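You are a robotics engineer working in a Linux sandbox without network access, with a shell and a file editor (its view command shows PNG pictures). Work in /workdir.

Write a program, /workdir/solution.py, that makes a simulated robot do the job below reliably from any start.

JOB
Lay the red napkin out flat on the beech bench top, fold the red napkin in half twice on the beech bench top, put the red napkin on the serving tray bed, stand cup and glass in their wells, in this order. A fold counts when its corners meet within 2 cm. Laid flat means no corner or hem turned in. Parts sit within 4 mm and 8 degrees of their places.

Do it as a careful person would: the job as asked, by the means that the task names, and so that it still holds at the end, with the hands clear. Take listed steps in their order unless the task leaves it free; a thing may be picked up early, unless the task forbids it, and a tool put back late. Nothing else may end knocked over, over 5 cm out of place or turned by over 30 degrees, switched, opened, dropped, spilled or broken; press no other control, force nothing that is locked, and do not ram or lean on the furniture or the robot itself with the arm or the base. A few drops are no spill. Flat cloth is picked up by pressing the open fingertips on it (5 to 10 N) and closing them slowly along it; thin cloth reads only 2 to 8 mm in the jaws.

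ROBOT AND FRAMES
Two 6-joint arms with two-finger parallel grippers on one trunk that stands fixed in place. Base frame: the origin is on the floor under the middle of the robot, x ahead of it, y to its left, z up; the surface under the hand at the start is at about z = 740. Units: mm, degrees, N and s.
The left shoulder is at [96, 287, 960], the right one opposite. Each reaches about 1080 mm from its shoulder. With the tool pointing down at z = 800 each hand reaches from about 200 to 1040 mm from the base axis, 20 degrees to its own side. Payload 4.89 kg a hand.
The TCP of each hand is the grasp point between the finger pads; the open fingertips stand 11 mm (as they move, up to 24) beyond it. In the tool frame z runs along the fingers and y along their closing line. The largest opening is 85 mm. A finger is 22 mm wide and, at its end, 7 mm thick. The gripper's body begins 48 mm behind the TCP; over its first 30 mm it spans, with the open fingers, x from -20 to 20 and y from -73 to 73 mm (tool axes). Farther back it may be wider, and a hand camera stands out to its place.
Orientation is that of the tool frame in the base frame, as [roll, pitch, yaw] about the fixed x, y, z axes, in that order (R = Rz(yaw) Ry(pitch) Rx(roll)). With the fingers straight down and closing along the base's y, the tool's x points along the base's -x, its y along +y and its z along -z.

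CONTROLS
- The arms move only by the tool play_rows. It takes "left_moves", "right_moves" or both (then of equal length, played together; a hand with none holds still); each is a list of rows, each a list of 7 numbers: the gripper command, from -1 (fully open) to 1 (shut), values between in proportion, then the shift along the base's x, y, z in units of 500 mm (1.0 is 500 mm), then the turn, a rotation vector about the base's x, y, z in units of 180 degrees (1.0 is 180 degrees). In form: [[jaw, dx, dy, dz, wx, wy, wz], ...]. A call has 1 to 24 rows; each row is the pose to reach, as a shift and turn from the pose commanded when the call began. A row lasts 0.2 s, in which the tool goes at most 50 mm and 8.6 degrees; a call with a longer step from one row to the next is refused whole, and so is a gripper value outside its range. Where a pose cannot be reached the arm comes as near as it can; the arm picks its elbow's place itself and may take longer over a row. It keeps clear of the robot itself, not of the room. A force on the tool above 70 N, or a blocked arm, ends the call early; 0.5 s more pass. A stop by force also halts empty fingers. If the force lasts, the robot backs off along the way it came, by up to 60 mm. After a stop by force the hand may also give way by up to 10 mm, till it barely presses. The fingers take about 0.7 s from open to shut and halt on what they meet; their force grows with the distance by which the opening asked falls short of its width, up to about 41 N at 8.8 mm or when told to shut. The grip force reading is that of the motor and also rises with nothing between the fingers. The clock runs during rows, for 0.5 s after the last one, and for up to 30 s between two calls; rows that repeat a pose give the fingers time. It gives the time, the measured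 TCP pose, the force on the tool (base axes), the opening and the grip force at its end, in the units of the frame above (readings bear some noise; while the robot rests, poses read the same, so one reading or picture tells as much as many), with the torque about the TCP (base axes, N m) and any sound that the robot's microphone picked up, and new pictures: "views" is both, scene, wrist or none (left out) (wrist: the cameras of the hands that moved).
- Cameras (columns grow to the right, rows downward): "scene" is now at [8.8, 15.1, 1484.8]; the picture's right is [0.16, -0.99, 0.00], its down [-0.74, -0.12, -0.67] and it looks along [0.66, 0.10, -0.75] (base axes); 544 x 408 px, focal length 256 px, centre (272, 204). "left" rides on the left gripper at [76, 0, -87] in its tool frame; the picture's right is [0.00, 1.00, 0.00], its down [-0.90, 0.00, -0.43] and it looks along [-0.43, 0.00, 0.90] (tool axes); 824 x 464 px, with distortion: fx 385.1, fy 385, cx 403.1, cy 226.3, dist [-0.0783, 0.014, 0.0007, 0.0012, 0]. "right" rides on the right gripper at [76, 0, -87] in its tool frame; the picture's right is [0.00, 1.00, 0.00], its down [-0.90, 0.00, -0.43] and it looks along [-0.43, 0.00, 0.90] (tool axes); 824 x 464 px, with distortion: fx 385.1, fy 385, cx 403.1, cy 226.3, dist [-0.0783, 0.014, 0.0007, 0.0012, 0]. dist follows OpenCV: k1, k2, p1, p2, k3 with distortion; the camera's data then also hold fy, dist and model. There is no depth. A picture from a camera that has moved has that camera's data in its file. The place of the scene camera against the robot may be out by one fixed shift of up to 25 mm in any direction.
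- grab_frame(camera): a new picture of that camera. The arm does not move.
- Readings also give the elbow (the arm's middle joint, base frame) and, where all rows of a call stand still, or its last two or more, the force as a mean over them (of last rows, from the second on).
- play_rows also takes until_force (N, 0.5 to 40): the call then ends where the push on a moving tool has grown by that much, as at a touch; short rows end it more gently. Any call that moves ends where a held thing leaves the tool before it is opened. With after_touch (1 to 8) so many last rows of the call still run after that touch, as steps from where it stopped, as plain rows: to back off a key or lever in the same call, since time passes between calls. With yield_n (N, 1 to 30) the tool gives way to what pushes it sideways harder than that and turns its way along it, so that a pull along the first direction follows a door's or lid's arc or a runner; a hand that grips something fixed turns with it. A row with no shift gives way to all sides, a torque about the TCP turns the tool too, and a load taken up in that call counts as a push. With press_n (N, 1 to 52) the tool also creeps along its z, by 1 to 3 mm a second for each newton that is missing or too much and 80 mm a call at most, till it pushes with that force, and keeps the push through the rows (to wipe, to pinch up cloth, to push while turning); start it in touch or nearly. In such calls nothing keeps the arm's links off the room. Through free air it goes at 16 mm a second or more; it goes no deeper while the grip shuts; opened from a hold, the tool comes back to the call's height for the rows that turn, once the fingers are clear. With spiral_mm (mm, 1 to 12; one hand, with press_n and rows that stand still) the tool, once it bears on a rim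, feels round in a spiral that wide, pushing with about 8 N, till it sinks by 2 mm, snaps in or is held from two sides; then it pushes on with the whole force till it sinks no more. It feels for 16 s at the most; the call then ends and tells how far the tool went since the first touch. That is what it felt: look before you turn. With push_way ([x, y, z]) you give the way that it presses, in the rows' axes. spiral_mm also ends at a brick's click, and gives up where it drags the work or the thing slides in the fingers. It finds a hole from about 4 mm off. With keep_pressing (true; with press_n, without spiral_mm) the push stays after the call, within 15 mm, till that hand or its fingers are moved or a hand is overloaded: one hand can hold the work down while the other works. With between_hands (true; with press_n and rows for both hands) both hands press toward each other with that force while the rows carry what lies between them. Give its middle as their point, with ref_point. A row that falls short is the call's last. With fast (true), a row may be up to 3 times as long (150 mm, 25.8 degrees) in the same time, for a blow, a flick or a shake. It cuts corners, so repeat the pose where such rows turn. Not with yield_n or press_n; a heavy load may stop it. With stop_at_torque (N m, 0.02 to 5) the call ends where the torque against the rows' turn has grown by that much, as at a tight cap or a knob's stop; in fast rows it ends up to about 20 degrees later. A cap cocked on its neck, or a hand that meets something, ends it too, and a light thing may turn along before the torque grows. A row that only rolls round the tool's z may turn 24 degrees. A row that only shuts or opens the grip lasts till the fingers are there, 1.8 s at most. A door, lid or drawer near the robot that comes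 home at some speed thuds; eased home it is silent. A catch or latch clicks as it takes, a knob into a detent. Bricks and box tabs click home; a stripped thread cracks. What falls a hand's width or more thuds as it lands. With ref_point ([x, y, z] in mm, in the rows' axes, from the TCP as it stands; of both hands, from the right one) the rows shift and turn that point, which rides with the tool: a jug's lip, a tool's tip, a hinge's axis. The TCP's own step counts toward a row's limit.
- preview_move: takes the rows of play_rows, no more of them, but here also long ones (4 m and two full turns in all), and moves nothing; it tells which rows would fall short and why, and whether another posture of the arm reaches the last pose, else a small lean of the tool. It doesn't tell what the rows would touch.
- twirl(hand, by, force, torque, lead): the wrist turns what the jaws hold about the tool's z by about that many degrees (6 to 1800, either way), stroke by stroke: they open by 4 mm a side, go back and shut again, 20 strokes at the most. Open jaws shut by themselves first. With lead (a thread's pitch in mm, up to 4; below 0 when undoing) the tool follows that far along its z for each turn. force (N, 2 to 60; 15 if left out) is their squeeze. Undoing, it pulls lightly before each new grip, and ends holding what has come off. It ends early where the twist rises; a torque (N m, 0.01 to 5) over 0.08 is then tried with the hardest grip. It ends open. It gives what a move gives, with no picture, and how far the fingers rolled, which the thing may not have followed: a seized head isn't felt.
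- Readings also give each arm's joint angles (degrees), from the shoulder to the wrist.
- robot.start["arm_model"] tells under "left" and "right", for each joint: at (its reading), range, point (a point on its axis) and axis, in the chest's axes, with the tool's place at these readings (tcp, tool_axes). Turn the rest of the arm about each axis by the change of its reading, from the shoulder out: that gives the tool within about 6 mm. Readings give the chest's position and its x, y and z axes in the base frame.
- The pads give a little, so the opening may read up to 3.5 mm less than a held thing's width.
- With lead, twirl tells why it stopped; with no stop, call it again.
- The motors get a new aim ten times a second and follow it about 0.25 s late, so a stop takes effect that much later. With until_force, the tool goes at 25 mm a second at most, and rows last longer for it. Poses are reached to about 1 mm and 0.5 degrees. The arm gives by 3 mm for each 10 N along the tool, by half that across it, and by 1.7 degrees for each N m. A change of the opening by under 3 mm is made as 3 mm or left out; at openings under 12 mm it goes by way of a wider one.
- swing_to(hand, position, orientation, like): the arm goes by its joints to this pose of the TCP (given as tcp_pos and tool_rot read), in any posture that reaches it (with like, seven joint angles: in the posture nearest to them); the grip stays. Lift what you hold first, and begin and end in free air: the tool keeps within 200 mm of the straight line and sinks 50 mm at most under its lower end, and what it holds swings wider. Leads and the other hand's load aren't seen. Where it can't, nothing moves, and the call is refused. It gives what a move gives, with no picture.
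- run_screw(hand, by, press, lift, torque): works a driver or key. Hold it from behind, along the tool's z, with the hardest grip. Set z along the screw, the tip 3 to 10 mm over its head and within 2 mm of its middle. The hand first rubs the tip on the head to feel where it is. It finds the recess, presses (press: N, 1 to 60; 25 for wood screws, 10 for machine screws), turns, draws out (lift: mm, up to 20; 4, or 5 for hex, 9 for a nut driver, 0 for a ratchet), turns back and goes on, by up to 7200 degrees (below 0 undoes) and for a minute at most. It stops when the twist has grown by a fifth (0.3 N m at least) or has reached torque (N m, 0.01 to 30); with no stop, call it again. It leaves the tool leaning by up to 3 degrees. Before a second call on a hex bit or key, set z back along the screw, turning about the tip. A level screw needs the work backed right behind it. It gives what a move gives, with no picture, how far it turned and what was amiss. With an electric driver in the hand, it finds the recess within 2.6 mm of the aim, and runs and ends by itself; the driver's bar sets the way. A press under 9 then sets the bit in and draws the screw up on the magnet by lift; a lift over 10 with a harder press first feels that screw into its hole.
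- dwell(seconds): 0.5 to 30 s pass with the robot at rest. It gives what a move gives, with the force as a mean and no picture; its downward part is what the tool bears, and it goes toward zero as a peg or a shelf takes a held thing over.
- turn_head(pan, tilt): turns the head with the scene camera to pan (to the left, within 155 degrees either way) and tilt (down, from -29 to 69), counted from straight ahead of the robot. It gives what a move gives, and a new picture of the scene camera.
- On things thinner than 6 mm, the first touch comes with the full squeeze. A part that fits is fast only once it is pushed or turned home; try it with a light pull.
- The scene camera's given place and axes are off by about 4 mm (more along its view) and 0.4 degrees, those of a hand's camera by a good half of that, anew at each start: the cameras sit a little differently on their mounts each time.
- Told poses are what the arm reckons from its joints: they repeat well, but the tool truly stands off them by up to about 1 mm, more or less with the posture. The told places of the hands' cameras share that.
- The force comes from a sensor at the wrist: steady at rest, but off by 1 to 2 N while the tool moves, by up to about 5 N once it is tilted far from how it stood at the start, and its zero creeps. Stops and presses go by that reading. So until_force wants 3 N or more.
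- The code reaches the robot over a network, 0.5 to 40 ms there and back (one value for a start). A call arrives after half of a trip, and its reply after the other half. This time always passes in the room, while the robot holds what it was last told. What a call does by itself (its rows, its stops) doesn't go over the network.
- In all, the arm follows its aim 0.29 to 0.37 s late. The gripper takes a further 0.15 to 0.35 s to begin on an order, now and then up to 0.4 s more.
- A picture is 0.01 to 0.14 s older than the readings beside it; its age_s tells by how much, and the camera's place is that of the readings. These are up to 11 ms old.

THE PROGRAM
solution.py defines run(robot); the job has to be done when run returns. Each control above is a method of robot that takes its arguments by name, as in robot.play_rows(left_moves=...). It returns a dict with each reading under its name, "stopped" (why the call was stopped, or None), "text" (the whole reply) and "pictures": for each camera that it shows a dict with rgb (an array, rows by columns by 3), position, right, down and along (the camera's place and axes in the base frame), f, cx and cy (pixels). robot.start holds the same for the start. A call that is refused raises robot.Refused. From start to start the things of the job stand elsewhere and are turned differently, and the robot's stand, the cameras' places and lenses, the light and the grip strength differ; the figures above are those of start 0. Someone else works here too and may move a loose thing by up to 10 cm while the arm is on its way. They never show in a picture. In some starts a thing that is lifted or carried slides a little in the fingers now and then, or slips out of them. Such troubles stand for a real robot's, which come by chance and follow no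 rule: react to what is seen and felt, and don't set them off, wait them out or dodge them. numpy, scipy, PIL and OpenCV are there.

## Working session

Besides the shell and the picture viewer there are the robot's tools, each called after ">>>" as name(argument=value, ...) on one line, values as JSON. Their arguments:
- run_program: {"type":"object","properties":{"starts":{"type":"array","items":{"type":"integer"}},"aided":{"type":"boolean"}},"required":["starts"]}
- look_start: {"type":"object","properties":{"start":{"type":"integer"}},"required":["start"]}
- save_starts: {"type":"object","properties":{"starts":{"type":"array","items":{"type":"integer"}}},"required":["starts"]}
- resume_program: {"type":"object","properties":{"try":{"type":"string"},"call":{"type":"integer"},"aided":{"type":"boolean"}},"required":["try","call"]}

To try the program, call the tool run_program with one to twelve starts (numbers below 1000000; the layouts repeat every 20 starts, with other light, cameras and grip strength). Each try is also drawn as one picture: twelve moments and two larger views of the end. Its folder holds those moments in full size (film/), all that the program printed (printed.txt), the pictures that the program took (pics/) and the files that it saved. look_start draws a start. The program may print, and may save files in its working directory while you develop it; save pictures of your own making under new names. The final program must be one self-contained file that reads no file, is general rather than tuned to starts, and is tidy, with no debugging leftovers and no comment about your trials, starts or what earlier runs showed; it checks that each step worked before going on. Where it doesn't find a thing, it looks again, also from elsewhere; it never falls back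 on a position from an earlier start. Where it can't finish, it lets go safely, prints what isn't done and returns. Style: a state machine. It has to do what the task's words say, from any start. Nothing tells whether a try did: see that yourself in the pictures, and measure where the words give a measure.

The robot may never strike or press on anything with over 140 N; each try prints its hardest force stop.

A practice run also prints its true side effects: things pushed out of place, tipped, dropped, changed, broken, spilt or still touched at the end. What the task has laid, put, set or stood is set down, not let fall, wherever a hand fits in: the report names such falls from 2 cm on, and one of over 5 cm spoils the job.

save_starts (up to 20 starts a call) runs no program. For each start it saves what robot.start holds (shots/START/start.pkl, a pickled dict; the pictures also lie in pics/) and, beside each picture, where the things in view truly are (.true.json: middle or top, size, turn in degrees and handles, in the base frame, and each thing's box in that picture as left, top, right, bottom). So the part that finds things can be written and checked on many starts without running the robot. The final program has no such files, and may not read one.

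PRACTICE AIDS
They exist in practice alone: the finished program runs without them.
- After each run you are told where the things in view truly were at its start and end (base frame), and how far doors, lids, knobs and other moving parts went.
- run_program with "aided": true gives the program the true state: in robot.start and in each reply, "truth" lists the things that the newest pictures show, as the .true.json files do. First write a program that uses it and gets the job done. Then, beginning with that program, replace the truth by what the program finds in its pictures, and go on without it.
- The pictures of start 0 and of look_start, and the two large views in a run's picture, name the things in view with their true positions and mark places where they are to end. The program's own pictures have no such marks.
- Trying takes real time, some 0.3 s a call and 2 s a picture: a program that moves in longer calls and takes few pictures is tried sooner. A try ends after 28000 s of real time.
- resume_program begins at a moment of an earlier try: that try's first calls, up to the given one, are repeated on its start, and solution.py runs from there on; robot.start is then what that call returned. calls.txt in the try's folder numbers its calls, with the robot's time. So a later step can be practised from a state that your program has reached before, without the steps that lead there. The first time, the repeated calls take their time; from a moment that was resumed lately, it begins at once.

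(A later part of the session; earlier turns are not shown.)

```bash
cd /workdir; cat src/d_skills.py; cat src/dev.py
```

```text
# ------------------------------------------------------------------ skills

class Worker:
    """What the robot can do with its eyes and hands; each skill checks its result or raises a Setback."""

    def __init__(self, robot):
        self.hands = Hands(robot)
        self.cup, self.glass = Cup(), Glass()
        self.layout = self.napkin_xy = self.page = None
        self.laid_toward, self.doubted, self.misses = np.zeros(2), False, 0

    # --- looking

    def view(self, xy, height, hands=HANDS[::-1]):
        """A picture of xy from this height, taken by the free hand that gets most easily straight over it."""
        poses, options = self.hands.poses(), []
        stances = [(0, 0, 12), (0, 0, 0), (0, 0, 24), (12, 0, 0), (24, 0, -12), (36, 0, -24),
                   (0, 20, 12), (0, -20, 12), (12, 30, 0), (12, -30, 0)]
        for h in (h for h in hands if not self.hands.holding[h]):
            for yaw, (ahead, aside, back) in itertools.product(np.arange(-180, 180, 30), stances):
                over = xy - height * turned(np.tan(np.radians([ahead, aside])), yaw)
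                p = nearest_yaw(h, looking_down(over, height, yaw, back), prefer=poses[h][3])
                if Arm(h, p).is_possible() and (not self.hands.holding[other(h)] or room_beside(h, p, poses) > 25):
                    cost = (norm(p[:3] - poses[h][:3]) + 5 * abs(p[3] - poses[h][3]) + 400 * hands.index(h)
                            + 20 * abs(back + ahead - 12) + 50 * np.hypot(ahead, aside))
                    options.append((cost, h, p))
        for clear, (_, h, p) in itertools.product((0.8, 0.0), sorted(options, key=lambda option: option[0])[:30]):
            goals = {h: p}
            if not self.hands.holding[other(h)] and norm(poses[other(h)][:2] - xy) < clear * height:
                goals[other(h)] = Hands.REST[other(h)]
            if self.hands.route(goals) is not None:
                self.hands.travel(goals)
                return self.hands.picture(h)
        raise Setback("no place to look from")

    def see_napkin(self, height=430.0, cell=1.5, level=2.0):
        """The napkin's whole outline, from as many pictures as that takes."""
        aim = centre = self.napkin_xy
        pictures = []
        for _ in range(5):
            pictures.append(self.view(aim, height))
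            cloth = Cloth(pictures, self.layout.bench, Grid.around(centre, 380, 3.0))
            centre, unseen = cloth.centre, cloth.unseen_edge()
            if len(unseen) < 3:
                self.napkin_xy = centre
                low, high = cloth.outline.min(0) - 60, cloth.outline.max(0) + 60
                return Cloth(pictures, self.layout.bench, Grid(low, high, cell), level)
            aim = unseen[np.argmin(cdist(unseen, unseen).sum(1))]
            aim = aim + 40 * unit(aim - centre)
        raise Setback("the napkin's outline was not seen all round")

    def see_corner(self, hand, near, first, second):
        """The corner that should lie near this point, in a picture from where the hand stands."""
        cloth = Cloth([self.hands.picture(hand)], self.layout.bench, Grid.around(near, 90, 1.0), 1.0)
        corner = cloth.corner(near, np.asarray(first), np.asarray(second))
        log('  corner', hand, corner, corner - near)  #dev
        if norm(corner - near) > 55:
            raise Setback("a corner of the napkin is not where it should be")
        return corner

    def locate(self, vessel, hands=HANDS[::-1]):
        xy = vessel.trace(self.view(vessel.xy, vessel.floor + vessel.height + 200, hands), vessel.xy)
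        if xy is None:
            vessel.xy = None
            raise Setback(f"the {vessel.name} is not where it was")
        vessel.xy = xy

    def locate_tray(self):
        """Looks down into the empty wells and brings the tray's place up to date."""
        tray, vessels = self.layout.tray, [v for v in self.layout.vessels if v.floor == 0]
        local = np.array([v.well for v in vessels])
        picture = self.view(tray.at(local.mean(0)), 250.0, ["left"])
        found = [v.trace_well(picture, tray.at(v.well)) for v in vessels]
        if any(xy is None for xy in found) or abs(norm(found[0] - found[-1]) - norm(local[0] - local[-1])) > 4:
            raise Setback("the tray is not where it was")
        yaw = bearing(found[0] - found[1]) - bearing(local[0] - local[1]) if len(found) > 1 else tray.yaw
        self.layout.tray = Tray(np.mean(found, axis=0) - turned(local.mean(0), yaw), yaw)
        log('tray', self.layout.tray.centre, round(yaw, 1), found)  #dev

    def calibrate(self, hand, xy, level, trace):
        """Finds how the camera sits on its mount, from a circle seen from opposite sides at two heights."""
        heights = (level + 190, level + 340)
        for yaw in Arm(hand, pose(xy, 0, 0)).azimuth + np.array([-90, -70, -110, -50, -130]):
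            poses = [looking_down(xy, z, yaw + turn) for z, turn in zip(heights + heights[::-1], (0, 0, 180, 180))]
            if all(Arm(hand, p).is_possible() for p in poses):
                break
        terms, found = [], []
        for p in poses:
            self.hands.travel({hand: p})
            self.hands.call("dwell", seconds=0.5)
            picture = self.hands.picture(hand)
            centre = trace(picture, xy)
            if centre is None:
                raise Setback("a round mark was lost from view")
            across, distance = picture.axes[:2, :2].T, picture.origin[2] - BENCH_Z - level
            terms.append(np.c_[np.eye(2), -across, -across * distance])
            found.append(centre)
        solution, *_ = np.linalg.lstsq(np.vstack(terms), np.hstack(found), rcond=None)
        misfit = np.abs(np.vstack(terms) @ solution - np.hstack(found)).max()
        log('calibrated', hand, solution[:4], solution[4:] * 57.3, 'misfit', round(misfit, 2))  #dev
        if misfit > 1.5:
            raise Setback("a round mark moved while it was measured")
        self.hands.mounting[hand] = self.hands.mounting[hand] + solution[2:]
        return solution[:2]

    # --- cup and glass

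    def vessel_grips(self, hand, vessel):
        """Upright grips round the rim, clear of the handle and of the other vessel, best first."""
        neighbour = self.cup if vessel is self.glass else self.glass
        apart, options = neighbour.xy - vessel.xy, []
        for yaw in np.arange(-180, 180, 15.0):
            p = nearest_yaw(hand, pose(vessel.xy, vessel.floor + vessel.height - 28, yaw))
            off_handle = 0 if vessel.handle is None else abs(wrap(yaw - vessel.handle, 180))
            fingers = np.outer([-60, 60], heading(yaw + 90))
            room = np.linalg.norm(fingers - apart, axis=1).min()
            arms = [Arm(hand, at_height(p, z)) for z in (height_of(p), Hands.TRAVEL_HEIGHT)]
            if off_handle < 45 and room > 55 and arms[1].spare_reach() > 4 and all(a.is_possible() for a in arms):
                cost = off_handle / 30 + max(110 - room, 0) / 20 + abs(p[3] - Arm(hand, p).azimuth) / 90
                options.append((cost, p))
        return [p for _, p in sorted(options, key=lambda option: option[0])]

    def carry_way(self, hand, vessel, goal, napkin):
        """Points from the vessel to the goal that keep on the bench, clear of the other vessel and,
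        unless it lies on the tray and there is no way round, of the napkin."""
        neighbour = self.cup if vessel is self.glass else self.glass
        off_cloth = napkin.grid.depth(~napkin.mask, border=False)

        def rooms(xy):
            reach = np.linalg.norm(xy - Arm.base_of(hand)[:2], axis=-1)
            return np.array([np.minimum(self.layout.bench.depth(xy) - 45, Arm.walls[1] - 195 - xy[..., 1]),
                             reach - 300, 880 - reach,
                             np.linalg.norm(xy - neighbour.xy, axis=-1) - 115,
                             napkin.grid.sample(off_cloth, xy, outside=999) - 65])

        least = np.minimum(rooms(np.array([vessel.xy, goal])).min(1) - 3, 0)
        for count in (5, 4)[:1 + int(self.layout.tray.distance(napkin.centre) < 0)]:
            way = way_between(vessel.xy, goal, lambda xy: (rooms(xy) >= least[:, None, None])[:count].all(0))
            if way is not None and np.linalg.norm(np.diff(way, axis=0), axis=1).sum() < norm(goal - vessel.xy) + 300:
                return way
        return None

    def parking_way(self, hand, vessel, napkin):
        """A way for the left hand to a free spot off the workplace, or for the right hand to hand it over."""
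        layout, workplace = self.layout, self.layout.workplace()
        neighbour = self.cup if vessel is self.glass else self.glass
        spots = layout.bench.grid(30.0).points().reshape(-1, 2)
        free = ((layout.bench.depth(spots) > 50) & (spots[:, 1] < Arm.walls[1] - 195) & (layout.tray.distance(spots) > 70)
                & (np.linalg.norm(spots - neighbour.xy, axis=1) > 135) & (cdist(spots, napkin.outline).min(1) > 90))
        free &= self.page.room(spots, vessel.height) > 62
        for h in {hand, "left"}:
            free &= np.abs(np.linalg.norm(spots - Arm.base_of(h)[:2], axis=1) - 575) < 225
        cost = np.linalg.norm(spots - vessel.xy, axis=1)
        if hand == "left":
            bed, well = layout.tray.at(Tray.BED), layout.tray.at(vessel.well)
            to_well = np.linspace(spots, well, 12)
            cost = (np.linalg.norm(spots - well, axis=1)
                    + 2 * np.maximum(190 - np.linalg.norm(to_well - bed, axis=-1), 0).max(0)
                    + 3 * np.maximum(300 - cdist(spots, np.linspace(workplace, bed, 12)).min(1), 0)
                    + 4 * np.maximum(500 - np.linalg.norm(spots - workplace, axis=1), 0)
                    + 4 * np.maximum(workplace[1] + 380 - spots[:, 1], 0))
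        if norm(vessel.xy - Arm.base_of(hand)[:2]) > 850 or not self.vessel_grips(hand, vessel):
            return None
        spots = (spot for spot in spots[free][np.argsort(cost[free])] if all(
            Arm(h, pose(spot + (0, 15), z, 0)).is_possible() for h in {hand, "left"} for z in (15, 70, 130)))
        ways = (self.carry_way(hand, vessel, spot, napkin) for spot in itertools.islice(spots, 12))
        return next((way for way in ways if way is not None), None)

    def move_vessel(self, hand, vessel, way, floor):
        """Carries the vessel, just clear of what is under it, and sets it down on the floor at the way's end."""
        hands, goal = self.hands, way[-1]
        grip = next((p for p in self.vessel_grips(hand, vessel)
                     if hands.route({hand: shifted(p, up=55)}) is not None), None)
        if grip is None:
            raise Setback(f"no grip on the {vessel.name}")
        hands.travel({hand: shifted(grip, up=55)})
        seen = vessel.trace(hands.picture(hand), vessel.xy, strict=False)
        if seen is None or norm(seen - vessel.xy) > 8:
            raise Setback(f"the {vessel.name} has moved")
        if hands.move({hand: [grip]}, step=5.0, until_force=8):
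            raise Setback(f"the fingers met the {vessel.name} too early")
        hands.grip([hand], [2 * vessel.radius + 10] * 2 + [2 * vessel.radius - 7] * 4)
        show(hands, 'gripped ' + vessel.name)  #dev
        if abs(hands.gap(hand) - 2 * vessel.radius) > 5.5:
            raise Setback(f"the {vessel.name} was not gripped")
        hands.holding[hand] = vessel
        standing = height_of(grip) - vessel.floor
        tray = self.layout.tray
        ground = (Tray.HEIGHT + 12) * (tray.distance(way) < 160)
        heights = standing + 10 + ndimage.maximum_filter1d(ground, 3)
        swing = Arm(hand, pose(goal, 0, 0)).azimuth - Arm(hand, grip).azimuth
        swing = np.clip(grip[3], *grip[3] + swing + np.array([-25, 25])) - grip[3]
        poses = [pose(xy, z, grip[3] + swing * t) for xy, z, t in zip(way, heights, np.linspace(0, 1, len(way)))]
        stride = max(1, int(24 / np.linalg.norm(np.diff(way, axis=0), axis=1).max()))
        hands.move({hand: poses[:-1:stride] + poses[-1:]}, step=25.0)
        vessel.xy = goal
        self.set_down(hand, at_height(poses[-1], standing + floor), feel=floor > 0)
        vessel.floor = floor

    def set_down(self, hand, goal, feel=False):
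        """Lowers a held vessel until it bears; if that is too early, it feels for the well."""
        hands, vessel = self.hands, self.hands.holding[hand]
        carrying = hands.force(hand)[2]
        for _ in range(4):
            touched = hands.move({hand: [shifted(goal, up=-4)]}, step=2.5, short=True, until_force=4)
            show(hands, f'touched {touched} {hands.pose(hand)[2] - goal[2]:.1f} carrying {carrying}')  #dev
            if not touched or hands.pose(hand)[2] < goal[2] + 1 or hands.force(hand)[2] > carrying + 2.5:
                break
        if feel and hands.pose(hand)[2] > goal[2] + 3:
            hands.grip([hand], [hands.jaw[hand]] * 3, press_n=6, spiral_mm=4)
            show(hands, f'spiralled {hands.pose(hand)[2] - goal[2]:.1f}')  #dev
        hands.holding[hand] = None
        hands.grip([hand], [2 * vessel.radius + 8] * 2 + [OPEN - 5] * 2)
        hands.move({hand: [shifted(hands.pose(hand), up=55)]}, step=20.0, short=True)

    # --- cloth

    def pinch(self, grips, opening, force=7.0, expected=None):
        """Presses the open fingertips on the cloth and closes them slowly along it."""
        hands, names = self.hands, list(grips)
        hands.travel({h: at_height(p, HOVER) for h, p in grips.items()}, gap=opening)
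        self.confirm(names[-1], expected)
        hands.move({h: [at_height(p, 5 + 0.15 * norm(p[4:]) + self.layout.level(p))] for h, p in grips.items()},
                   step=25.0)
        closing = [*np.arange(opening - 5, 44, -5), *np.arange(min(opening - 10, 42), 11, -10)]
        hands.grip(names, [opening] * 5 + closing + [0] * 6, press_n=force)
        show(hands, 'pinched')  #dev
        hands.holding.update({h: "napkin" for h in names})
        if min(map(hands.gap, names)) < 1.0:
            self.release(names, opening)
            self.misses += 1
            raise Missed("the fingers closed on nothing")
        self.misses = 0

    def confirm(self, hand, expected):
        """Makes sure, just before touching it, that the napkin still lies as it was seen."""
        self.doubted = expected is not None and not self.doubted and expected.has_moved_in(self.hands.picture(hand))
        if self.doubted:
            raise Setback("the napkin has moved")

    def check_cloth_held(self):
        for h in HANDS:
            if self.hands.holding[h] == "napkin" and self.hands.gap(h) < 0.7:
                self.hands.holding[h] = None
                raise Setback(f"the {h} hand has no cloth")

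    @staticmethod
    def single_grips(xy, closing):
        """Hands, with their grips, whose jaws close along this direction at xy; the easiest first."""
        grips = [(h, grip_at(h, xy, bearing(closing) + turn)) for h in HANDS for turn in (90, -90)]
        return sorted(((h, p) for h, p in grips if p is not None), key=lambda grip: (
            abs(Arm(*grip).roll) + 5 * norm(grip[1][4:]) + norm(xy - Arm.base_of(grip[0])[:2])))

    def press(self, grips, opening, level=0.0, expected=None, force=4.0):
        """Sets the fingertips on the cloth and tells at what height they bear on it."""
        hands = self.hands
        hands.travel({**Hands.REST, **{h: at_height(p, HOVER) for h, p in grips.items()}}, gap=opening)
        self.confirm(list(grips)[-1], expected)
        hands.move({h: [at_height(p, level + 4 - 8 * (opening / OPEN) ** 2)] for h, p in grips.items()},
                   step=25.0, short=True)
        hands.grip(grips, [opening] * 7, press_n=force)
        return np.mean([height_of(hands.pose(h)) for h in grips])

    def push(self, stances, opening, step, level=0.0, expected=None):
        """Presses the open fingertips lightly on the cloth and takes it along through the stances."""
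        hands = self.hands
        height = self.press(stances[0], opening, level, expected)
        ways = {h: [at_height(p, height) for p in way] for h, way in ways_through(stances[1:]).items()}
        hands.move(ways, step=step, short=True, press_n=4)
        hands.move({h: [at_height(hands.pose(h), HOVER)] for h in ways}, short=True)

    def slide(self, spot, shift, turn, level=0.0, expected=None):
        """Shifts and turns the cloth with one hand that presses on this spot."""
        hands, options = self.hands, []
        for h, yaw in itertools.product(HANDS, np.arange(-180, 180, 15)):
            grip = grip_at(h, spot, yaw)
            if grip is not None:
                way = [grip] + [within_reach(h, pose(spot + share * shift, 0, grip[3] + part * turn))
                                for share, part in ((0.5, 0.0), (1.0, 1.0))]
                if all(Arm(h, p).is_possible() for p in way):
                    cost = 20 * sum(norm(p[4:]) for p in way) + abs(grip[3] + turn / 2 - Arm(h, grip).azimuth)
                    options.append((cost + norm(spot - Arm.base_of(h)[:2]) / 5, h, way))
        for _, h, way in sorted(options, key=lambda option: option[0]):
            goals = {**Hands.REST, h: at_height(way[0], HOVER)}
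            if hands.route(goals) is not None and hands.is_free(goals, {h: way}):
                self.push([{h: p} for p in way], 64.0, np.clip(norm(shift) / 4, 4, 20), level, expected)
                self.napkin_xy = spot + shift + turned(self.napkin_xy - spot, turn)
                return
        raise Setback("the napkin is out of reach")

    def sweep(self, corner, outward):
        """Brushes outward over a corner, clear of flat cloth, and presses its tip down."""
        for h, grip in self.single_grips(corner - 10 * outward, outward):
            last = at_height(grip, 9 + 0.2 * norm(grip[4:]))
            first = shifted(last, -30 * outward)
            if self.hands.route({h: at_height(first, 30)}) is not None:
                self.hands.travel({h: at_height(first, 30)}, gap=0.0)
                self.hands.move({h: [first, last, shifted(last, up=-5)]}, step=11.0)
                self.tamp(h)
                return

    def tamp(self, hand):
        self.hands.grip([hand], [0.0] * 5, press_n=8)
        self.hands.move({hand: [at_height(self.hands.pose(hand), 40)]}, step=20.0, short=True)

    def stretch(self, width):
        """Draws the hands apart to this distance, or until the cloth between them is taut."""
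        hands, poses = self.hands, self.hands.poses()
        apart = poses["left"][:2] - poses["right"][:2]
        spread = unit(apart) * np.clip(width - norm(apart), 0, 130) / 2
        if norm(spread) > 1:
            hands.move({h: [within_reach(h, shifted(poses[h], SIDE[h] * spread))] for h in HANDS},
                       step=3.0, until_force=3.5)
            show(hands, f'stretched from {norm(apart):.0f} to {norm(hands.pose("left")[:2] - hands.pose("right")[:2]):.0f}')  #dev

    def lay(self, plan, taut=None):
        """Lifts the held cloth till it hangs, draws it out to the width taut and lays it down."""
        hands, laying = self.hands, plan.laying
        hands.move(plan.lifting, step=35.0)
        hands.call("dwell", seconds=1.0)
        self.check_cloth_held()
        if taut:
            before = hands.poses()
            self.stretch(taut)
            laying = {h: [within_reach(h, shifted(p, hands.pose(h)[:2] - before[h][:2])) for p in way]
                      for h, way in laying.items()}
        hands.move({h: [at_height(p, height_of(p) + self.layout.level(p) * (height_of(p) < 20)) for p in way[1:]]
                    for h, way in laying.items()}, step=25.0)
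        self.check_cloth_held()
        self.napkin_xy, self.laid_toward = plan.centre, plan.forward

    def release(self, names, opening=34.0):
        """Opens the fingers and draws them back along themselves."""
        hands = self.hands
        for h in names:
            hands.holding[h] = None
        poses = {h: hands.pose(h) for h in names}
        hands.move({h: [shifted(p, up=6)] * 3 for h, p in poses.items()}, gap=opening, short=True)
        hands.move({h: [within_reach(h, p - np.r_[90 * tool_axes(p)[:, 2], 0, 0, 0])] for h, p in poses.items()},
                   short=True)

    def plan_pair(self, options, plan_lay):
        """The first of these pairs of grips that the hands get to and from which a lay can follow, with that lay."""
        for grips in (grips for grips in options if all(map(self.layout.is_even, grips.values()))):
            if self.hands.route({h: at_height(p, HOVER) for h, p in grips.items()}) is not None:
                plan = plan_lay(grips)
                if plan:
                    return grips, plan
        return None, None

    def let_go(self):
        """Sets down whatever is held and lifts the open hands clear."""
        hands = self.hands
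        for step in [self.put_vessel_down, self.put_cloth_down] * 3:
            with contextlib.suppress(Setback):
                step()
        hands.holding = {h: None for h in HANDS}
        poses = hands.poses()
        hands.play({h: [p] * 3 for h, p in poses.items()},
                   {h: [max(hands.jaw[h], 16.0 if norm(p[4:]) > 30 else 60.0)] * 3 for h, p in poses.items()})
        low = {h: p for h, p in poses.items() if height_of(p) < Hands.TRAVEL_HEIGHT - 10}
        if low:
            hands.move({h: [within_reach(h, at_height(p, Hands.TRAVEL_HEIGHT))] for h, p in low.items()},
                       step=30.0, short=True)

    def put_vessel_down(self):
        for h, held in self.hands.holding.items():
            if isinstance(held, Vessel):
                held.xy = None
                self.set_down(h, at_height(self.hands.pose(h), held.height - 28))

    def put_cloth_down(self):
        hands = self.hands
        poses = {h: p for h, p in hands.poses().items() if hands.holding[h] == "napkin" and height_of(p) > 45}
        for share in (1.0, 0.5, 0.0)[:3 * bool(poses)]:
            inward = share * (self.layout.workplace() - middle_of(poses))
            ways = {h: [within_reach(h, at_height(shifted(p, inward), 25))] for h, p in poses.items()}
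            if hands.is_free(hands.poses(), ways):
                return hands.move(ways, step=30.0)
import os, json, time
V={}
def log(*a):
    with open('log.txt','a') as f, np.printoptions(precision=1,suppress=True,linewidth=200): print(*a,file=f)
def variant():
    d='/workdir/dev/q'
    for f in sorted(os.listdir(d)):
        if f.endswith('.todo'):
            try: os.rename(f'{d}/{f}',f'{d}/{f}.done')
            except OSError: continue
            v=json.load(open(f'{d}/{f}.done')); log('variant',v); return v
    return {}
def thing(H,name='red napkin'):
    tr=H.reading.get('truth')
    if tr is None: return None
    if isinstance(tr,dict): tr=tr['things']
    for t in tr:
        if t['name']==name: return t
def show(H,tag):
    L=H.reading
    log(tag,'t',L['time_s'],*[f"| {h[0]} {H.pose(h).round(1).tolist()} F{L[h+'_force']} gap {L[h+'_finger_gap']} ff {L[h+'_finger_force']}" for h in HANDS])
def truth(H,tag,fresh=True):
    if 'truth' not in H.reading: return
    if fresh: H.call('grab_frame',camera='scene')
    n=thing(H)
    if not n: log('T',tag,None); return
    oc=np.array(n['own_corners']); D=cdist(oc,oc)
    log('T',tag,'t',H.reading['time_s'],oc.astype(int).tolist(),'open',n['lies_open'],'top',n['top_z'],'pairs',np.sort(D[np.triu_indices(4,1)])[[0,1,5]].round(1))
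    return oc
def _key(J): return '/workdir/dev/mounts/'+'_'.join(str(round(float(x),2)) for x in list(J.hands.robot.start['left_tcp_pos'])+list(J.hands.robot.start['pictures']['left']['position'])+[J.hands.robot.start['pictures']['left']['f']])+'.json'
def remember(J): json.dump({h:m.tolist() for h,m in J.hands.mounting.items()},open(_key(J),'w'))
def recall(J):
    if V.get('recall') and not J.calibrated and os.path.exists(_key(J)):
        J.hands.mounting={h:np.array(m) for h,m in json.load(open(_key(J))).items()}; J.calibrated=set(HANDS); log('recalled')
```

```bash
cd /workdir; cat src/c_plan.py
```

```text
# ------------------------------------------------------------------ planning

class Layout:
    """What stands where on the bench."""

    def __init__(self, bench, tray, vessels):
        self.bench, self.tray, self.vessels = bench, tray, vessels

    def room(self, xy, bare=True):
        """How far the points keep from the bench's edges, the vessels and, if bare, the tray."""
        rooms = [self.bench.depth(xy)]
        rooms += [np.linalg.norm(xy - v.xy, axis=-1) - 110 for v in self.vessels]
        return np.min(rooms + [self.tray.distance(xy)] * bare, axis=0)

    def level(self, xy):
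        return Tray.HEIGHT if self.tray.distance(np.asarray(xy[:2])) < 25 else 0.0

    def is_even(self, xy):
        """Whether fingers that pinch here keep off the tray's rims and wells."""
        on_bed = np.abs((xy[:2] - self.tray.at(Tray.BED)) @ self.tray.axes.T).max() < Tray.BED_HALF - 30
        return on_bed or self.tray.distance(xy[:2]) > 35

    def workplace(self):
        """The middle of the free square, big enough for the open napkin, that suits both hands best."""
        centres = self.bench.grid(10.0).points()
        square = Grid.around((0, 0), 210, 35).points().reshape(-1, 2) + 17.5
        cover = centres[:, :, None] + square * (NAPKIN / 385)
        room = np.minimum(self.bench.depth(cover), self.tray.distance(cover) - 20).min(-1)
        cost = np.linalg.norm(centres - (600, 0), axis=-1) + 20 * np.maximum(25 - room, 0)
        return centres[np.unravel_index(np.argmin(cost), cost.shape)]


class Lay:
    """A way to lay hanging cloth down: the hands sink while they draw it forward.

    path holds (distance forward, height), from the hanging pose on;
    the trailing edge comes to lie at the distance tail. A neat lay needs bare bench throughout
    and keeps the grips as they are; a rough one needs it only under the trailing edge."""

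    def __init__(self, path, tail, width, neat):
        self.path, self.tail, self.width, self.neat = path, tail, width, neat
        self.half = (path[-1][0] - tail) / 2

    def room(self, layout, centre, forward, span):
        lengthwise, crosswise = np.mgrid[-1:1:9j, -1:1:9j].reshape(2, -1, 1)
        half_width = np.where(lengthwise > 0.5, max(self.width, span), self.width) / 2
        points = centre + lengthwise * (self.half + 12) * forward + crosswise * half_width * left_of(forward)
        bare = points if self.neat else points[lengthwise[:, 0] < -0.4]
        return min(layout.room(points, bare=False).min(), layout.room(bare).min())

    def laying(self, grips, centre, forward, turn):
        """For each hand the poses from the hanging one to the last."""
        ways = {}
        for h, p in grips.items():
            origin = centre - (self.half + self.tail) * forward + turned(p[:2] - middle_of(grips), turn)
            ways[h] = [within_reach(h, pose(origin + s * forward, z, p[3] + turn)) for s, z in self.path]
            if not self.neat:
                for q in ways[h]:
                    q[3] = np.clip(q[3], *Arm(h, q).azimuth + np.array([-150, 150]))
        return ways

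    @staticmethod
    def lifting(grips, hanging, turn):
        """The poses that raise the cloth and carry it, with the hands' distance kept, to where it hangs."""
        count = 1 + int(abs(turn) / 15) * (len(grips) - 1)
        ways = {}
        for h, p in grips.items():
            ways[h] = [within_reach(h, at_height(p, 100))]
            first, last = ways[h][-1], hanging[h]
            arm_first, arm_last = p[:2] - middle_of(grips), last[:2] - middle_of(hanging)
            for t in np.arange(1, count + 1) / count:
                bow = turned((1 - t) * arm_first + t * turned(arm_last, -turn), t * turn)
                bow -= (1 - t) * arm_first + t * arm_last
                ways[h].append(within_reach(h, shifted(first + t * (last - first), bow)))
        return ways

    def plan(self, layout, grips, start, forwards, preferred, check=None):
        """The best free place and direction, or None. forwards are the directions in which the cloth
        may be laid as it is held now, and preferred those that are liked for it in the end."""
        options, workplace = [], layout.workplace()
        span = np.ptp([p[:2] for p in grips.values()], axis=0)
        for angle in np.arange(-180, 180, 15.0):
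            forward = heading(angle)
            turn = min((wrap(angle - now) for now in forwards), key=abs) if forwards else 0.0
            for offset in Grid.around((15, 15), 135, 30).points().reshape(-1, 2):
                room = self.room(layout, workplace + offset, forward, norm(span))
                if room > 5:
                    cost = (min(abs(wrap(angle - liked)) for liked in preferred) / 30 + norm(offset) / 100
                            + abs(turn) / 120 + max(25 - room, 0) / 25)
                    options.append([cost, workplace + offset, forward, turn])
        options = sorted(options, key=lambda option: option[0])[:250]
        for option in options:
            option.append(self.laying(grips, *option[1:]))
            option[0] += max(norm(p[4:]) for way in option[4].values() for p in way) / (8 if self.neat else 20)
        for _, centre, forward, turn, laying in sorted(options, key=lambda option: option[0]):
            if not all(Arm(h, way[k]).is_possible() for h, way in laying.items() for k in (0, -1)):
                continue
            if check and not check(centre, forward):
                continue
            lifting = self.lifting(grips, {h: way[0] for h, way in laying.items()}, turn)
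            if Hands.is_free(start, {h: lifting[h] + laying[h] for h in grips}, step=70.0):
                return LayPlan(lifting, laying, centre, forward)
        return None


LayPlan = collections.namedtuple("LayPlan", "lifting laying centre forward")

FROM_A_TIP = Lay(((0, 510), (30, 460), (430, 30), (480, 10)), tail=45, width=220, neat=False)
FROM_A_HEAP = Lay(((0, 400), (30, 345), (350, 30), (400, 10)), tail=45, width=330, neat=False)
FROM_A_HEM = Lay(((0, 365), (25, 328), (333, 30), (368, 6)), tail=35, width=355, neat=True)


def stance(grips, middle, height, turn, lean=(0.0, 0.0)):
    """The grips, turned together and as upright as the reach allows, at another place."""
    return {h: within_reach(h, pose(middle + turned(p[:2] - middle_of(grips), turn), height, p[3] + turn, lean))
            for h, p in grips.items()}


class Doubling:
    """The first fold. The napkin hangs double from the middles of two sides, before the bench's edge,
    and is drawn in over that edge, so that nothing tucks under."""
    MARGIN = 70.0

    def __init__(self, edge, y):
        self.edge, self.hem = edge, np.array([edge + self.MARGIN, y])
        self.corners = {h: self.hem + (0, SIDE[h] * NAPKIN / 2) for h in HANDS}

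    def ground(self):
        return Grid((self.edge + 20, self.hem[1] - 180), self.hem + (200, 190), 20).points()

    def lifting(self, grips):
        turn = wrap(90 - bearing(grips["left"][:2] - grips["right"][:2]))
        return [stance(grips, middle_of(grips), 100, 0), stance(grips, middle_of(grips), 215, 0),
                stance(grips, (self.edge - 30, self.hem[1]), 215, turn)]

    def drawing(self, hanging):
        return [stance(hanging, (self.edge + x, self.hem[1]), z, 0, (-lean, 0)) for x, z, lean in (
            (-30, 55, 0), (60, 40, 15), (self.MARGIN + 140, 25, 15), (self.MARGIN + 162, 9, 15))]

    def is_feasible(self, grips):
        lifting = self.lifting(grips)
        return Hands.is_free(grips, ways_through(lifting + self.drawing(lifting[-1])), step=70.0)


class Strip:
    """The doubled napkin, as the hand that is to take its near open corner has it:
    along runs from the near end to the far one, and across from the hems to the fold."""

    def __init__(self, hand, corners):
        self.hand, self.corners = hand, np.array(corners)
        self.near_open, self.near_fold, self.far_open, self.far_fold = self.corners
        self.along = unit(self.far_fold - self.near_fold + self.far_open - self.near_open)
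        self.across, self.centre = -SIDE[hand] * left_of(self.along), self.corners.mean(0)
        self.lengths = (self.corners[2:] - self.corners[:2]) @ self.along
        self.widths = (self.corners[1::2] - self.corners[::2]) @ self.across
        self.skew = (self.corners[1::2] - self.corners[::2]).mean(0) @ self.along

    @classmethod
    def planned(cls, hand, corner, direction):
        along = heading(direction) * (NAPKIN + 4)
        across = -SIDE[hand] * left_of(along) / 2
        return cls(hand, [corner, corner + across, corner + along, corner + along + across])

    @classmethod
    def seen(cls, hand, quad, edge, before):
        """The hems face the robot. A corner that hangs over the edge follows from the shape seen before."""
        first = int(np.argmax(quad.sides[:2] + quad.sides[2:]))
        across = max((-left_of(quad.along(k)) for k in (first, first + 2)), key=lambda outward: outward[0])
        along = SIDE[hand] * left_of(across)
        corners = [quad.corners[np.argmax(quad.corners @ (a * along + b * across))] for a in (-1, 1) for b in (-1, 1)]
        if corners[0][0] < edge + 15:
            turn = bearing(corners[1] - corners[3]) - bearing(before.near_fold - before.far_fold)
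            corners[0] = np.mean(corners[1:], axis=0) + turned(before.near_open - before.corners[1:].mean(0), turn)
        return cls(hand, corners)

    def sliding(self, goal):
        """The stances in which both hands press on the strip and take it to the goal, and the ground that it sweeps."""
        turn, stances, ground = wrap(bearing(goal.along) - bearing(self.along)), [], []
        border = np.linspace(self.corners, self.corners[[1, 3, 0, 2]], 12).reshape(-1, 2) - self.centre
        shift = goal.near_open + turned(self.centre - self.near_open, turn) - self.centre
        for share in np.linspace(0, 1, 9):
            centre = self.centre + share * shift
            leftward = turned(SIDE[self.hand] * self.along, share * turn)
            yaw = SIDE[self.hand] * wrap(SIDE[self.hand] * bearing(self.along) - 90) + share * turn
            stances.append({h: within_reach(h, pose(centre + SIDE[h] * 102 * leftward, 0, yaw - SIDE[h] * 90))
                            for h in HANDS})
            ground += [centre + turned(point, share * turn) for point in border]
        return stances, np.array(ground)


class PageTurn:
    """The second fold. One hand takes both layers of the corner that hangs over the bench's edge between its
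    jaws, the other pinches the fold at the same end, and they turn that half over like the page of a book."""
    SLANT, OVERHANG, BITE, GAP, DEPTH, SCOOP = 28.0, 49.0, 24.0, 66.0, 38.0, 6.0
    CLOSING = ((-27, 62, 0.8), (-17, 58, 0.5), (-6, 46, 0.15), (0, 30), (3, 14), *[(5, 0)] * 4)  # height, opening, inward
    OPENING = ((12, 1, 0, 0), (22, 6, 0, 0), (30, 11, 0, 0), (30, 13, 0, 0), (30, 13, 0, 0), (30, 13, 0, 0),
               (30, 13, 38, 6), (30, 13, 63, 35), (30, 13, 68, 70))     # opening, aside, back, up
    ARC = ((0.08, 35, 0.03), (0.25, 90, 0.25), (0.48, 150, 0.5), (0.7, 105, 0.75), (0.9, 42, 0.97), (1, 0, 1))

    def __init__(self, strip, edge):
        self.strip, self.hand, self.helper = strip, strip.hand, other(strip.hand)
        self.side, self.overhang = SIDE[strip.hand], edge - strip.near_open[0]
        self.pointing, self.lean = heading(-81 * self.side), np.interp(edge, (290, 330), (38, 45))
        self.reach = (self.overhang - 18 - self.SCOOP - self.BITE * strip.across[0]) / max(strip.along[0], 0.5)
        self.bite = strip.near_open + self.reach * strip.along + self.BITE * strip.across
        self.pinch = nearest_yaw(self.helper, pose(
            strip.near_fold + 18 * strip.along - 12 * strip.across, 0, bearing(strip.along)))
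        self.pinch = within_reach(self.helper, self.pinch)

    def jaws(self, short, height, gap, inward=0.0):
        """The leaning hand's pose, with its lower fingertip at this height and this far short of the bite."""
        (c, s), shortening = heading(self.lean), 13 * (gap / OPEN) ** 2.4
        return pose(self.bite + (inward * self.SCOOP, 0) + (gap / 2 * c + shortening * s - short) * self.pointing,
                    height + gap / 2 * s - shortening * c,
                    bearing(self.pointing) - 90 * self.side, self.lean * self.pointing)

    def approach(self):
        return [self.jaws(*place, self.GAP, 1) for place in ((55, 90), (55, 20), (45, -self.DEPTH), (0, -self.DEPTH))]

    def held(self):
        """Both hands with the cloth in their jaws, and some slack between them."""
        return {self.hand: shifted(self.jaws(0, 15, 0), 14 * self.strip.across), self.helper: self.pinch}

    def turning(self, first):
        strip, stances = self.strip, []
        pointing = bearing(strip.across) + 15 * self.side
        corner = strip.far_open + (self.BITE + 11) * strip.across - (self.reach - 5) * strip.along
        fold = strip.far_fold - 16 * strip.along - 12 * strip.across
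        last = {self.hand: pose(corner, 14, pointing + 90 * self.side, 42 * heading(pointing)),
                self.helper: within_reach(self.helper, pose(
                    fold, 14, first[self.helper][3] - 175 * self.side, -30 * strip.across))}
        for h, p in last.items():
            p[3] += np.clip(Arm(h, p).roll, -164, 164) - Arm(h, p).roll
        for share, height, turn in self.ARC:
            stances.append({h: first[h] + np.repeat([share, turn], 3) * (last[h] - first[h]) for h in HANDS})
            for p in stances[-1].values():
                p[2] = max(p[2], BENCH_Z + height)
            stances[-1][self.helper][:2] -= 15 * min(1, 8 * turn * (1 - turn)) * strip.across
        return stances

    @classmethod
    def leaving(cls, p):
        """The poses in which a leaning hand opens, its lower finger keeping its place, and then draws back."""
        pointing, (c, s) = unit(p[4:]), heading(norm(p[4:]))
        return [shifted(p, (aside * c - back) * pointing, aside * s + up) for _, aside, back, up in cls.OPENING]

    def pin(self, last):
        """Where the helper holds the layers down, beside the other hand's jaws."""
        inward = unit(self.strip.across - 0.45 * self.strip.along)
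        return within_reach(self.helper, pose(last[self.hand][:2] + 38 * inward, 0,
                                              self.pinch[3] - 140 * self.side, -26 * self.strip.across))

    def room(self, xy, height):
        """How far these points keep from where the leaning arm comes down to this height."""
        last = self.turning(self.held())[-1][self.hand]
        balls = np.vstack([np.c_[Arm(self.hand, p).spheres()] for p in self.leaving(last)])
        balls = balls[balls[:, 2] - balls[:, 3] < BENCH_Z + height + 12]
        return (cdist(np.reshape(xy, (-1, 2)), balls[:, :2]) - balls[:, 3]).min(1)

    def is_feasible(self):
        waiting = {self.hand: self.approach()[0], self.helper: at_height(self.pinch, 100)}
        stances = [{**waiting, self.hand: p} for p in self.approach()] + [self.held()] + self.turning(self.held())
        return (abs(self.overhang - self.OVERHANG) < 7 and abs(self.side * bearing(self.strip.along) - self.SLANT) < 11
                and all(Arm(h, p).is_possible() for h, p in waiting.items())
                and Hands.is_free(waiting, ways_through(stances), step=70.0, test=Arm.is_reachable))


def plan_folds(layout):
    """Where to make the first fold, and where to lay the strip for the second, with most room to spare."""
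    edge, options = layout.bench.low[0], []

    def room(ground):
        ground = ground.reshape(-1, 2)
        return layout.room(np.c_[np.maximum(ground[:, 0], edge + 60), ground[:, 1]]).min()

    doublings = [(room(d.ground()), d) for d in (Doubling(edge, y) for y in np.arange(-300, 201, 20.0))]
    for hand, y in itertools.product(HANDS, np.arange(-200, 201, 20.0)):
        goal = Strip.planned(hand, np.array([edge - PageTurn.OVERHANG, y]), SIDE[hand] * PageTurn.SLANT)
        for spare, doubling in doublings:
            if spare > 5 and abs(doubling.hem[1] - y) < 260:
                cost = (300 * (hand != "right") + abs(y + 60 * SIDE[hand]) + abs(doubling.hem[1] - y) / 4
                        + abs(doubling.hem[1]) / 4 + 4 * max(30 - spare, 0) + 4 * max(45 - room(goal.corners), 0))
                options.append((cost, doubling, goal))
    for _, doubling, goal in sorted(options, key=lambda option: option[0]):
        stances, ground = Strip.planned(goal.hand, doubling.corners[other(goal.hand)], 90 * SIDE[goal.hand]).sliding(goal)
        nearby = (Strip.planned(goal.hand, goal.near_open + (0, aside), bearing(goal.along) + turn)
                  for aside, turn in ((0, 0), (-18, 5), (18, -5)))
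        if (room(ground) > 15 and all(PageTurn(strip, edge).is_feasible() for strip in nearby)
                and Hands.is_free(stances[0], ways_through(stances), step=70.0)):
            return doubling, goal
    raise Setback("no room for the folds")


def grip_at(hand, xy, yaw, lean=(0.0, 0.0)):
    """A pose with both fingertips on the bench, leaning along the jaws if the reach needs it; or None."""
    for swing in (0, 8, -8, 16, -16, 24, -24):
        p = nearest_yaw(hand, pose(xy, 0, yaw, lean + swing * heading(yaw)))
        if all(Arm(hand, at_height(p, z)).is_possible() for z in (0, HOVER)) and Arm(hand, p).spare_reach() > 5:
            return p
    return None


def pairs_of_grips(a, b):
    """The ways in which the hands can stand at these two points, their jaws closing across the line between;
    where they stand close, they lean apart."""
    options = []
    for (left, right), turns in itertools.product(((a, b), (b, a)), itertools.product((0, 180), repeat=2)):
        inward = unit(right - left)
        for lean in (0, 6, 11, 16):
            grips = {"left": grip_at("left", left, bearing(inward) + turns[0], lean * inward),
                     "right": grip_at("right", right, bearing(-inward) + turns[1], -lean * inward)}
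            room = clearance(*grips.values()) if all(p is not None for p in grips.values()) else 0
            if room > Hands.ROOM + 5:
                cost = (sum(norm(p[4:]) for p in grips.values()) / 8 + sum(turns) / 400
                        + (right[1] - left[1]) / 300 + max(60 - room, 0) / 60)
                options.append((cost, grips))
                break
    return [grips for _, grips in sorted(options, key=lambda option: option[0])]


def hem_grips(quad, k, extra=(0.0, 0.0)):
    """Pairs of grips on side k of the napkin, a little way in from its corners."""
    shares = ((42 + extra[0]) / quad.sides[k], 1 - (42 + extra[1]) / quad.sides[k])
    return pairs_of_grips(*[quad.on_side(k, share) + 12 * left_of(quad.along(k)) for share in shares])[:4]


def middle_grips(quad):
    """Pairs of grips at the middles of two opposite sides; first those that lie across before the robot."""
    options = []
    for k in np.argsort([abs(quad.along(k)[1]) for k in (0, 1)]):
        options += pairs_of_grips(*[quad.on_side(side) + 14 * left_of(quad.along(side)) for side in (k, k + 2)])[:4]
    return options


def way_between(a, b, allowed):
    """The shortest way from a to b, straight or with one bend, all of whose points are allowed; or None."""
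    bends = np.vstack([(a + b) / 2, Grid((280, -500), (1000, 900), 25).points().reshape(-1, 2)])
    shares = np.linspace(0, 1, 30)[:, None, None]
    legs = np.concatenate([a + shares * (bends - a), bends + shares * (b - bends)])
    lengths = np.linalg.norm(bends - a, axis=1) + np.linalg.norm(bends - b, axis=1)
    lengths[~allowed(legs).all(0)] = np.inf
    return legs[:, np.argmin(lengths)] if np.isfinite(lengths.min()) else None


def tow_ways(layout, grip, centre):
    """Ways for the fingers that draw the folded napkin by one corner onto the tray's bed, best first.
    The napkin follows like a trailer, so each is a curve that ends along one of the bed's diagonals."""
    reach, facing = norm(grip - centre), unit(grip - centre)
    t = np.linspace(0, 1, 40)[:, None]
    weights = np.hstack([(1 - t) ** 3, 3 * t * (1 - t) ** 2, 3 * t * t * (1 - t), t ** 3])
    options, bed = [], layout.tray.at(Tray.BED)
    if norm(centre - bed) < 70:
        arriving = heading(bearing(facing) + wrap(layout.tray.yaw + 45 - bearing(facing), 90))
        return [(np.linspace(grip, bed + (reach + 5) * arriving, 6), np.zeros(6))]
    for angle, first, last in itertools.product((45, 135, 225, 315), (80, 160, 300), (150, 250, 400, 550)):
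        arriving, behind = heading(layout.tray.yaw + angle), 0.45 * reach
        a, b = centre - behind * facing, bed - (behind + 46) * arriving
        track = np.vstack([weights @ [a, a + first * facing, b - last * arriving, b],
                           b + np.outer([20, 40], arriving)])
        steps = np.gradient(track, axis=0)
        lengths = np.linalg.norm(steps, axis=1)
        angles = np.unwrap(np.arctan2(steps[:, 1], steps[:, 0]))
        angles[0] += np.radians(wrap(bearing(facing) - np.degrees(angles[0])))
        ahead = np.c_[np.cos(angles), np.sin(angles)]
        fingers = track + (behind + reach) * ahead
        sharpest = np.max(np.abs(np.gradient(angles)) / lengths)
        room = min(layout.room(track + behind * ahead, bare=False).min() - 70,
                   layout.room(fingers, bare=False).min())
        if room > 0 and sharpest < 1 / 25:
            options.append((lengths.sum() + 30000 * sharpest, fingers, np.degrees(angles - angles[0])))
    return [option[1:] for option in sorted(options, key=lambda option: option[0])]


def plan_tow(layout, spot, centre, most_turn):
    """The left hand's grip at this spot of the folded napkin and its way to the tray; twice None without one."""
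    jaws = spot + np.outer([-42, 0, 42], left_of(unit(spot - centre)))
    if layout.tray.distance(centre) > -40 and layout.tray.distance(jaws).min() < 26:
        return None, None
    for (fingers, turns), side in itertools.product(tow_ways(layout, spot, centre), (0, 180)):
        grip = grip_at("left", spot, bearing(spot - centre) + side)
        if grip is not None and np.abs(np.diff(turns)).sum() < most_turn:
            way = [within_reach("left", pose(xy, 32, grip[3] + turn)) for xy, turn in zip(fingers, turns)]
            way = way[:-2] + [at_height(way[-2], 26), at_height(way[-1], 16)]
            if Hands.is_free({**Hands.REST, "left": grip}, {"left": way}):
                return grip, way
    return None, None


def tow_start(layout, centre, direction):
    """A free place near the folded napkin, and a direction for its closed corner, from which a short tow is possible."""
    options = []
    for offset, turn in itertools.product(Grid.around((25, 25), 175, 50).points().reshape(-1, 2), (0, 30, -30)):
        place = centre + offset
        toward = bearing(layout.tray.at(Tray.BED) - place) + turn
        if layout.room(place) > 135 and layout.tray.distance(place + 105 * heading(toward)) > 75:
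            options.append((norm(offset) + abs(turn) + abs(wrap(toward - direction)) / 2, place, toward))
    for _, place, toward in sorted(options, key=lambda option: option[0])[:40]:
        if plan_tow(layout, place + 100 * heading(toward), place, 100)[0] is not None:
            return place, toward
    raise Setback("no way onto the tray")
```

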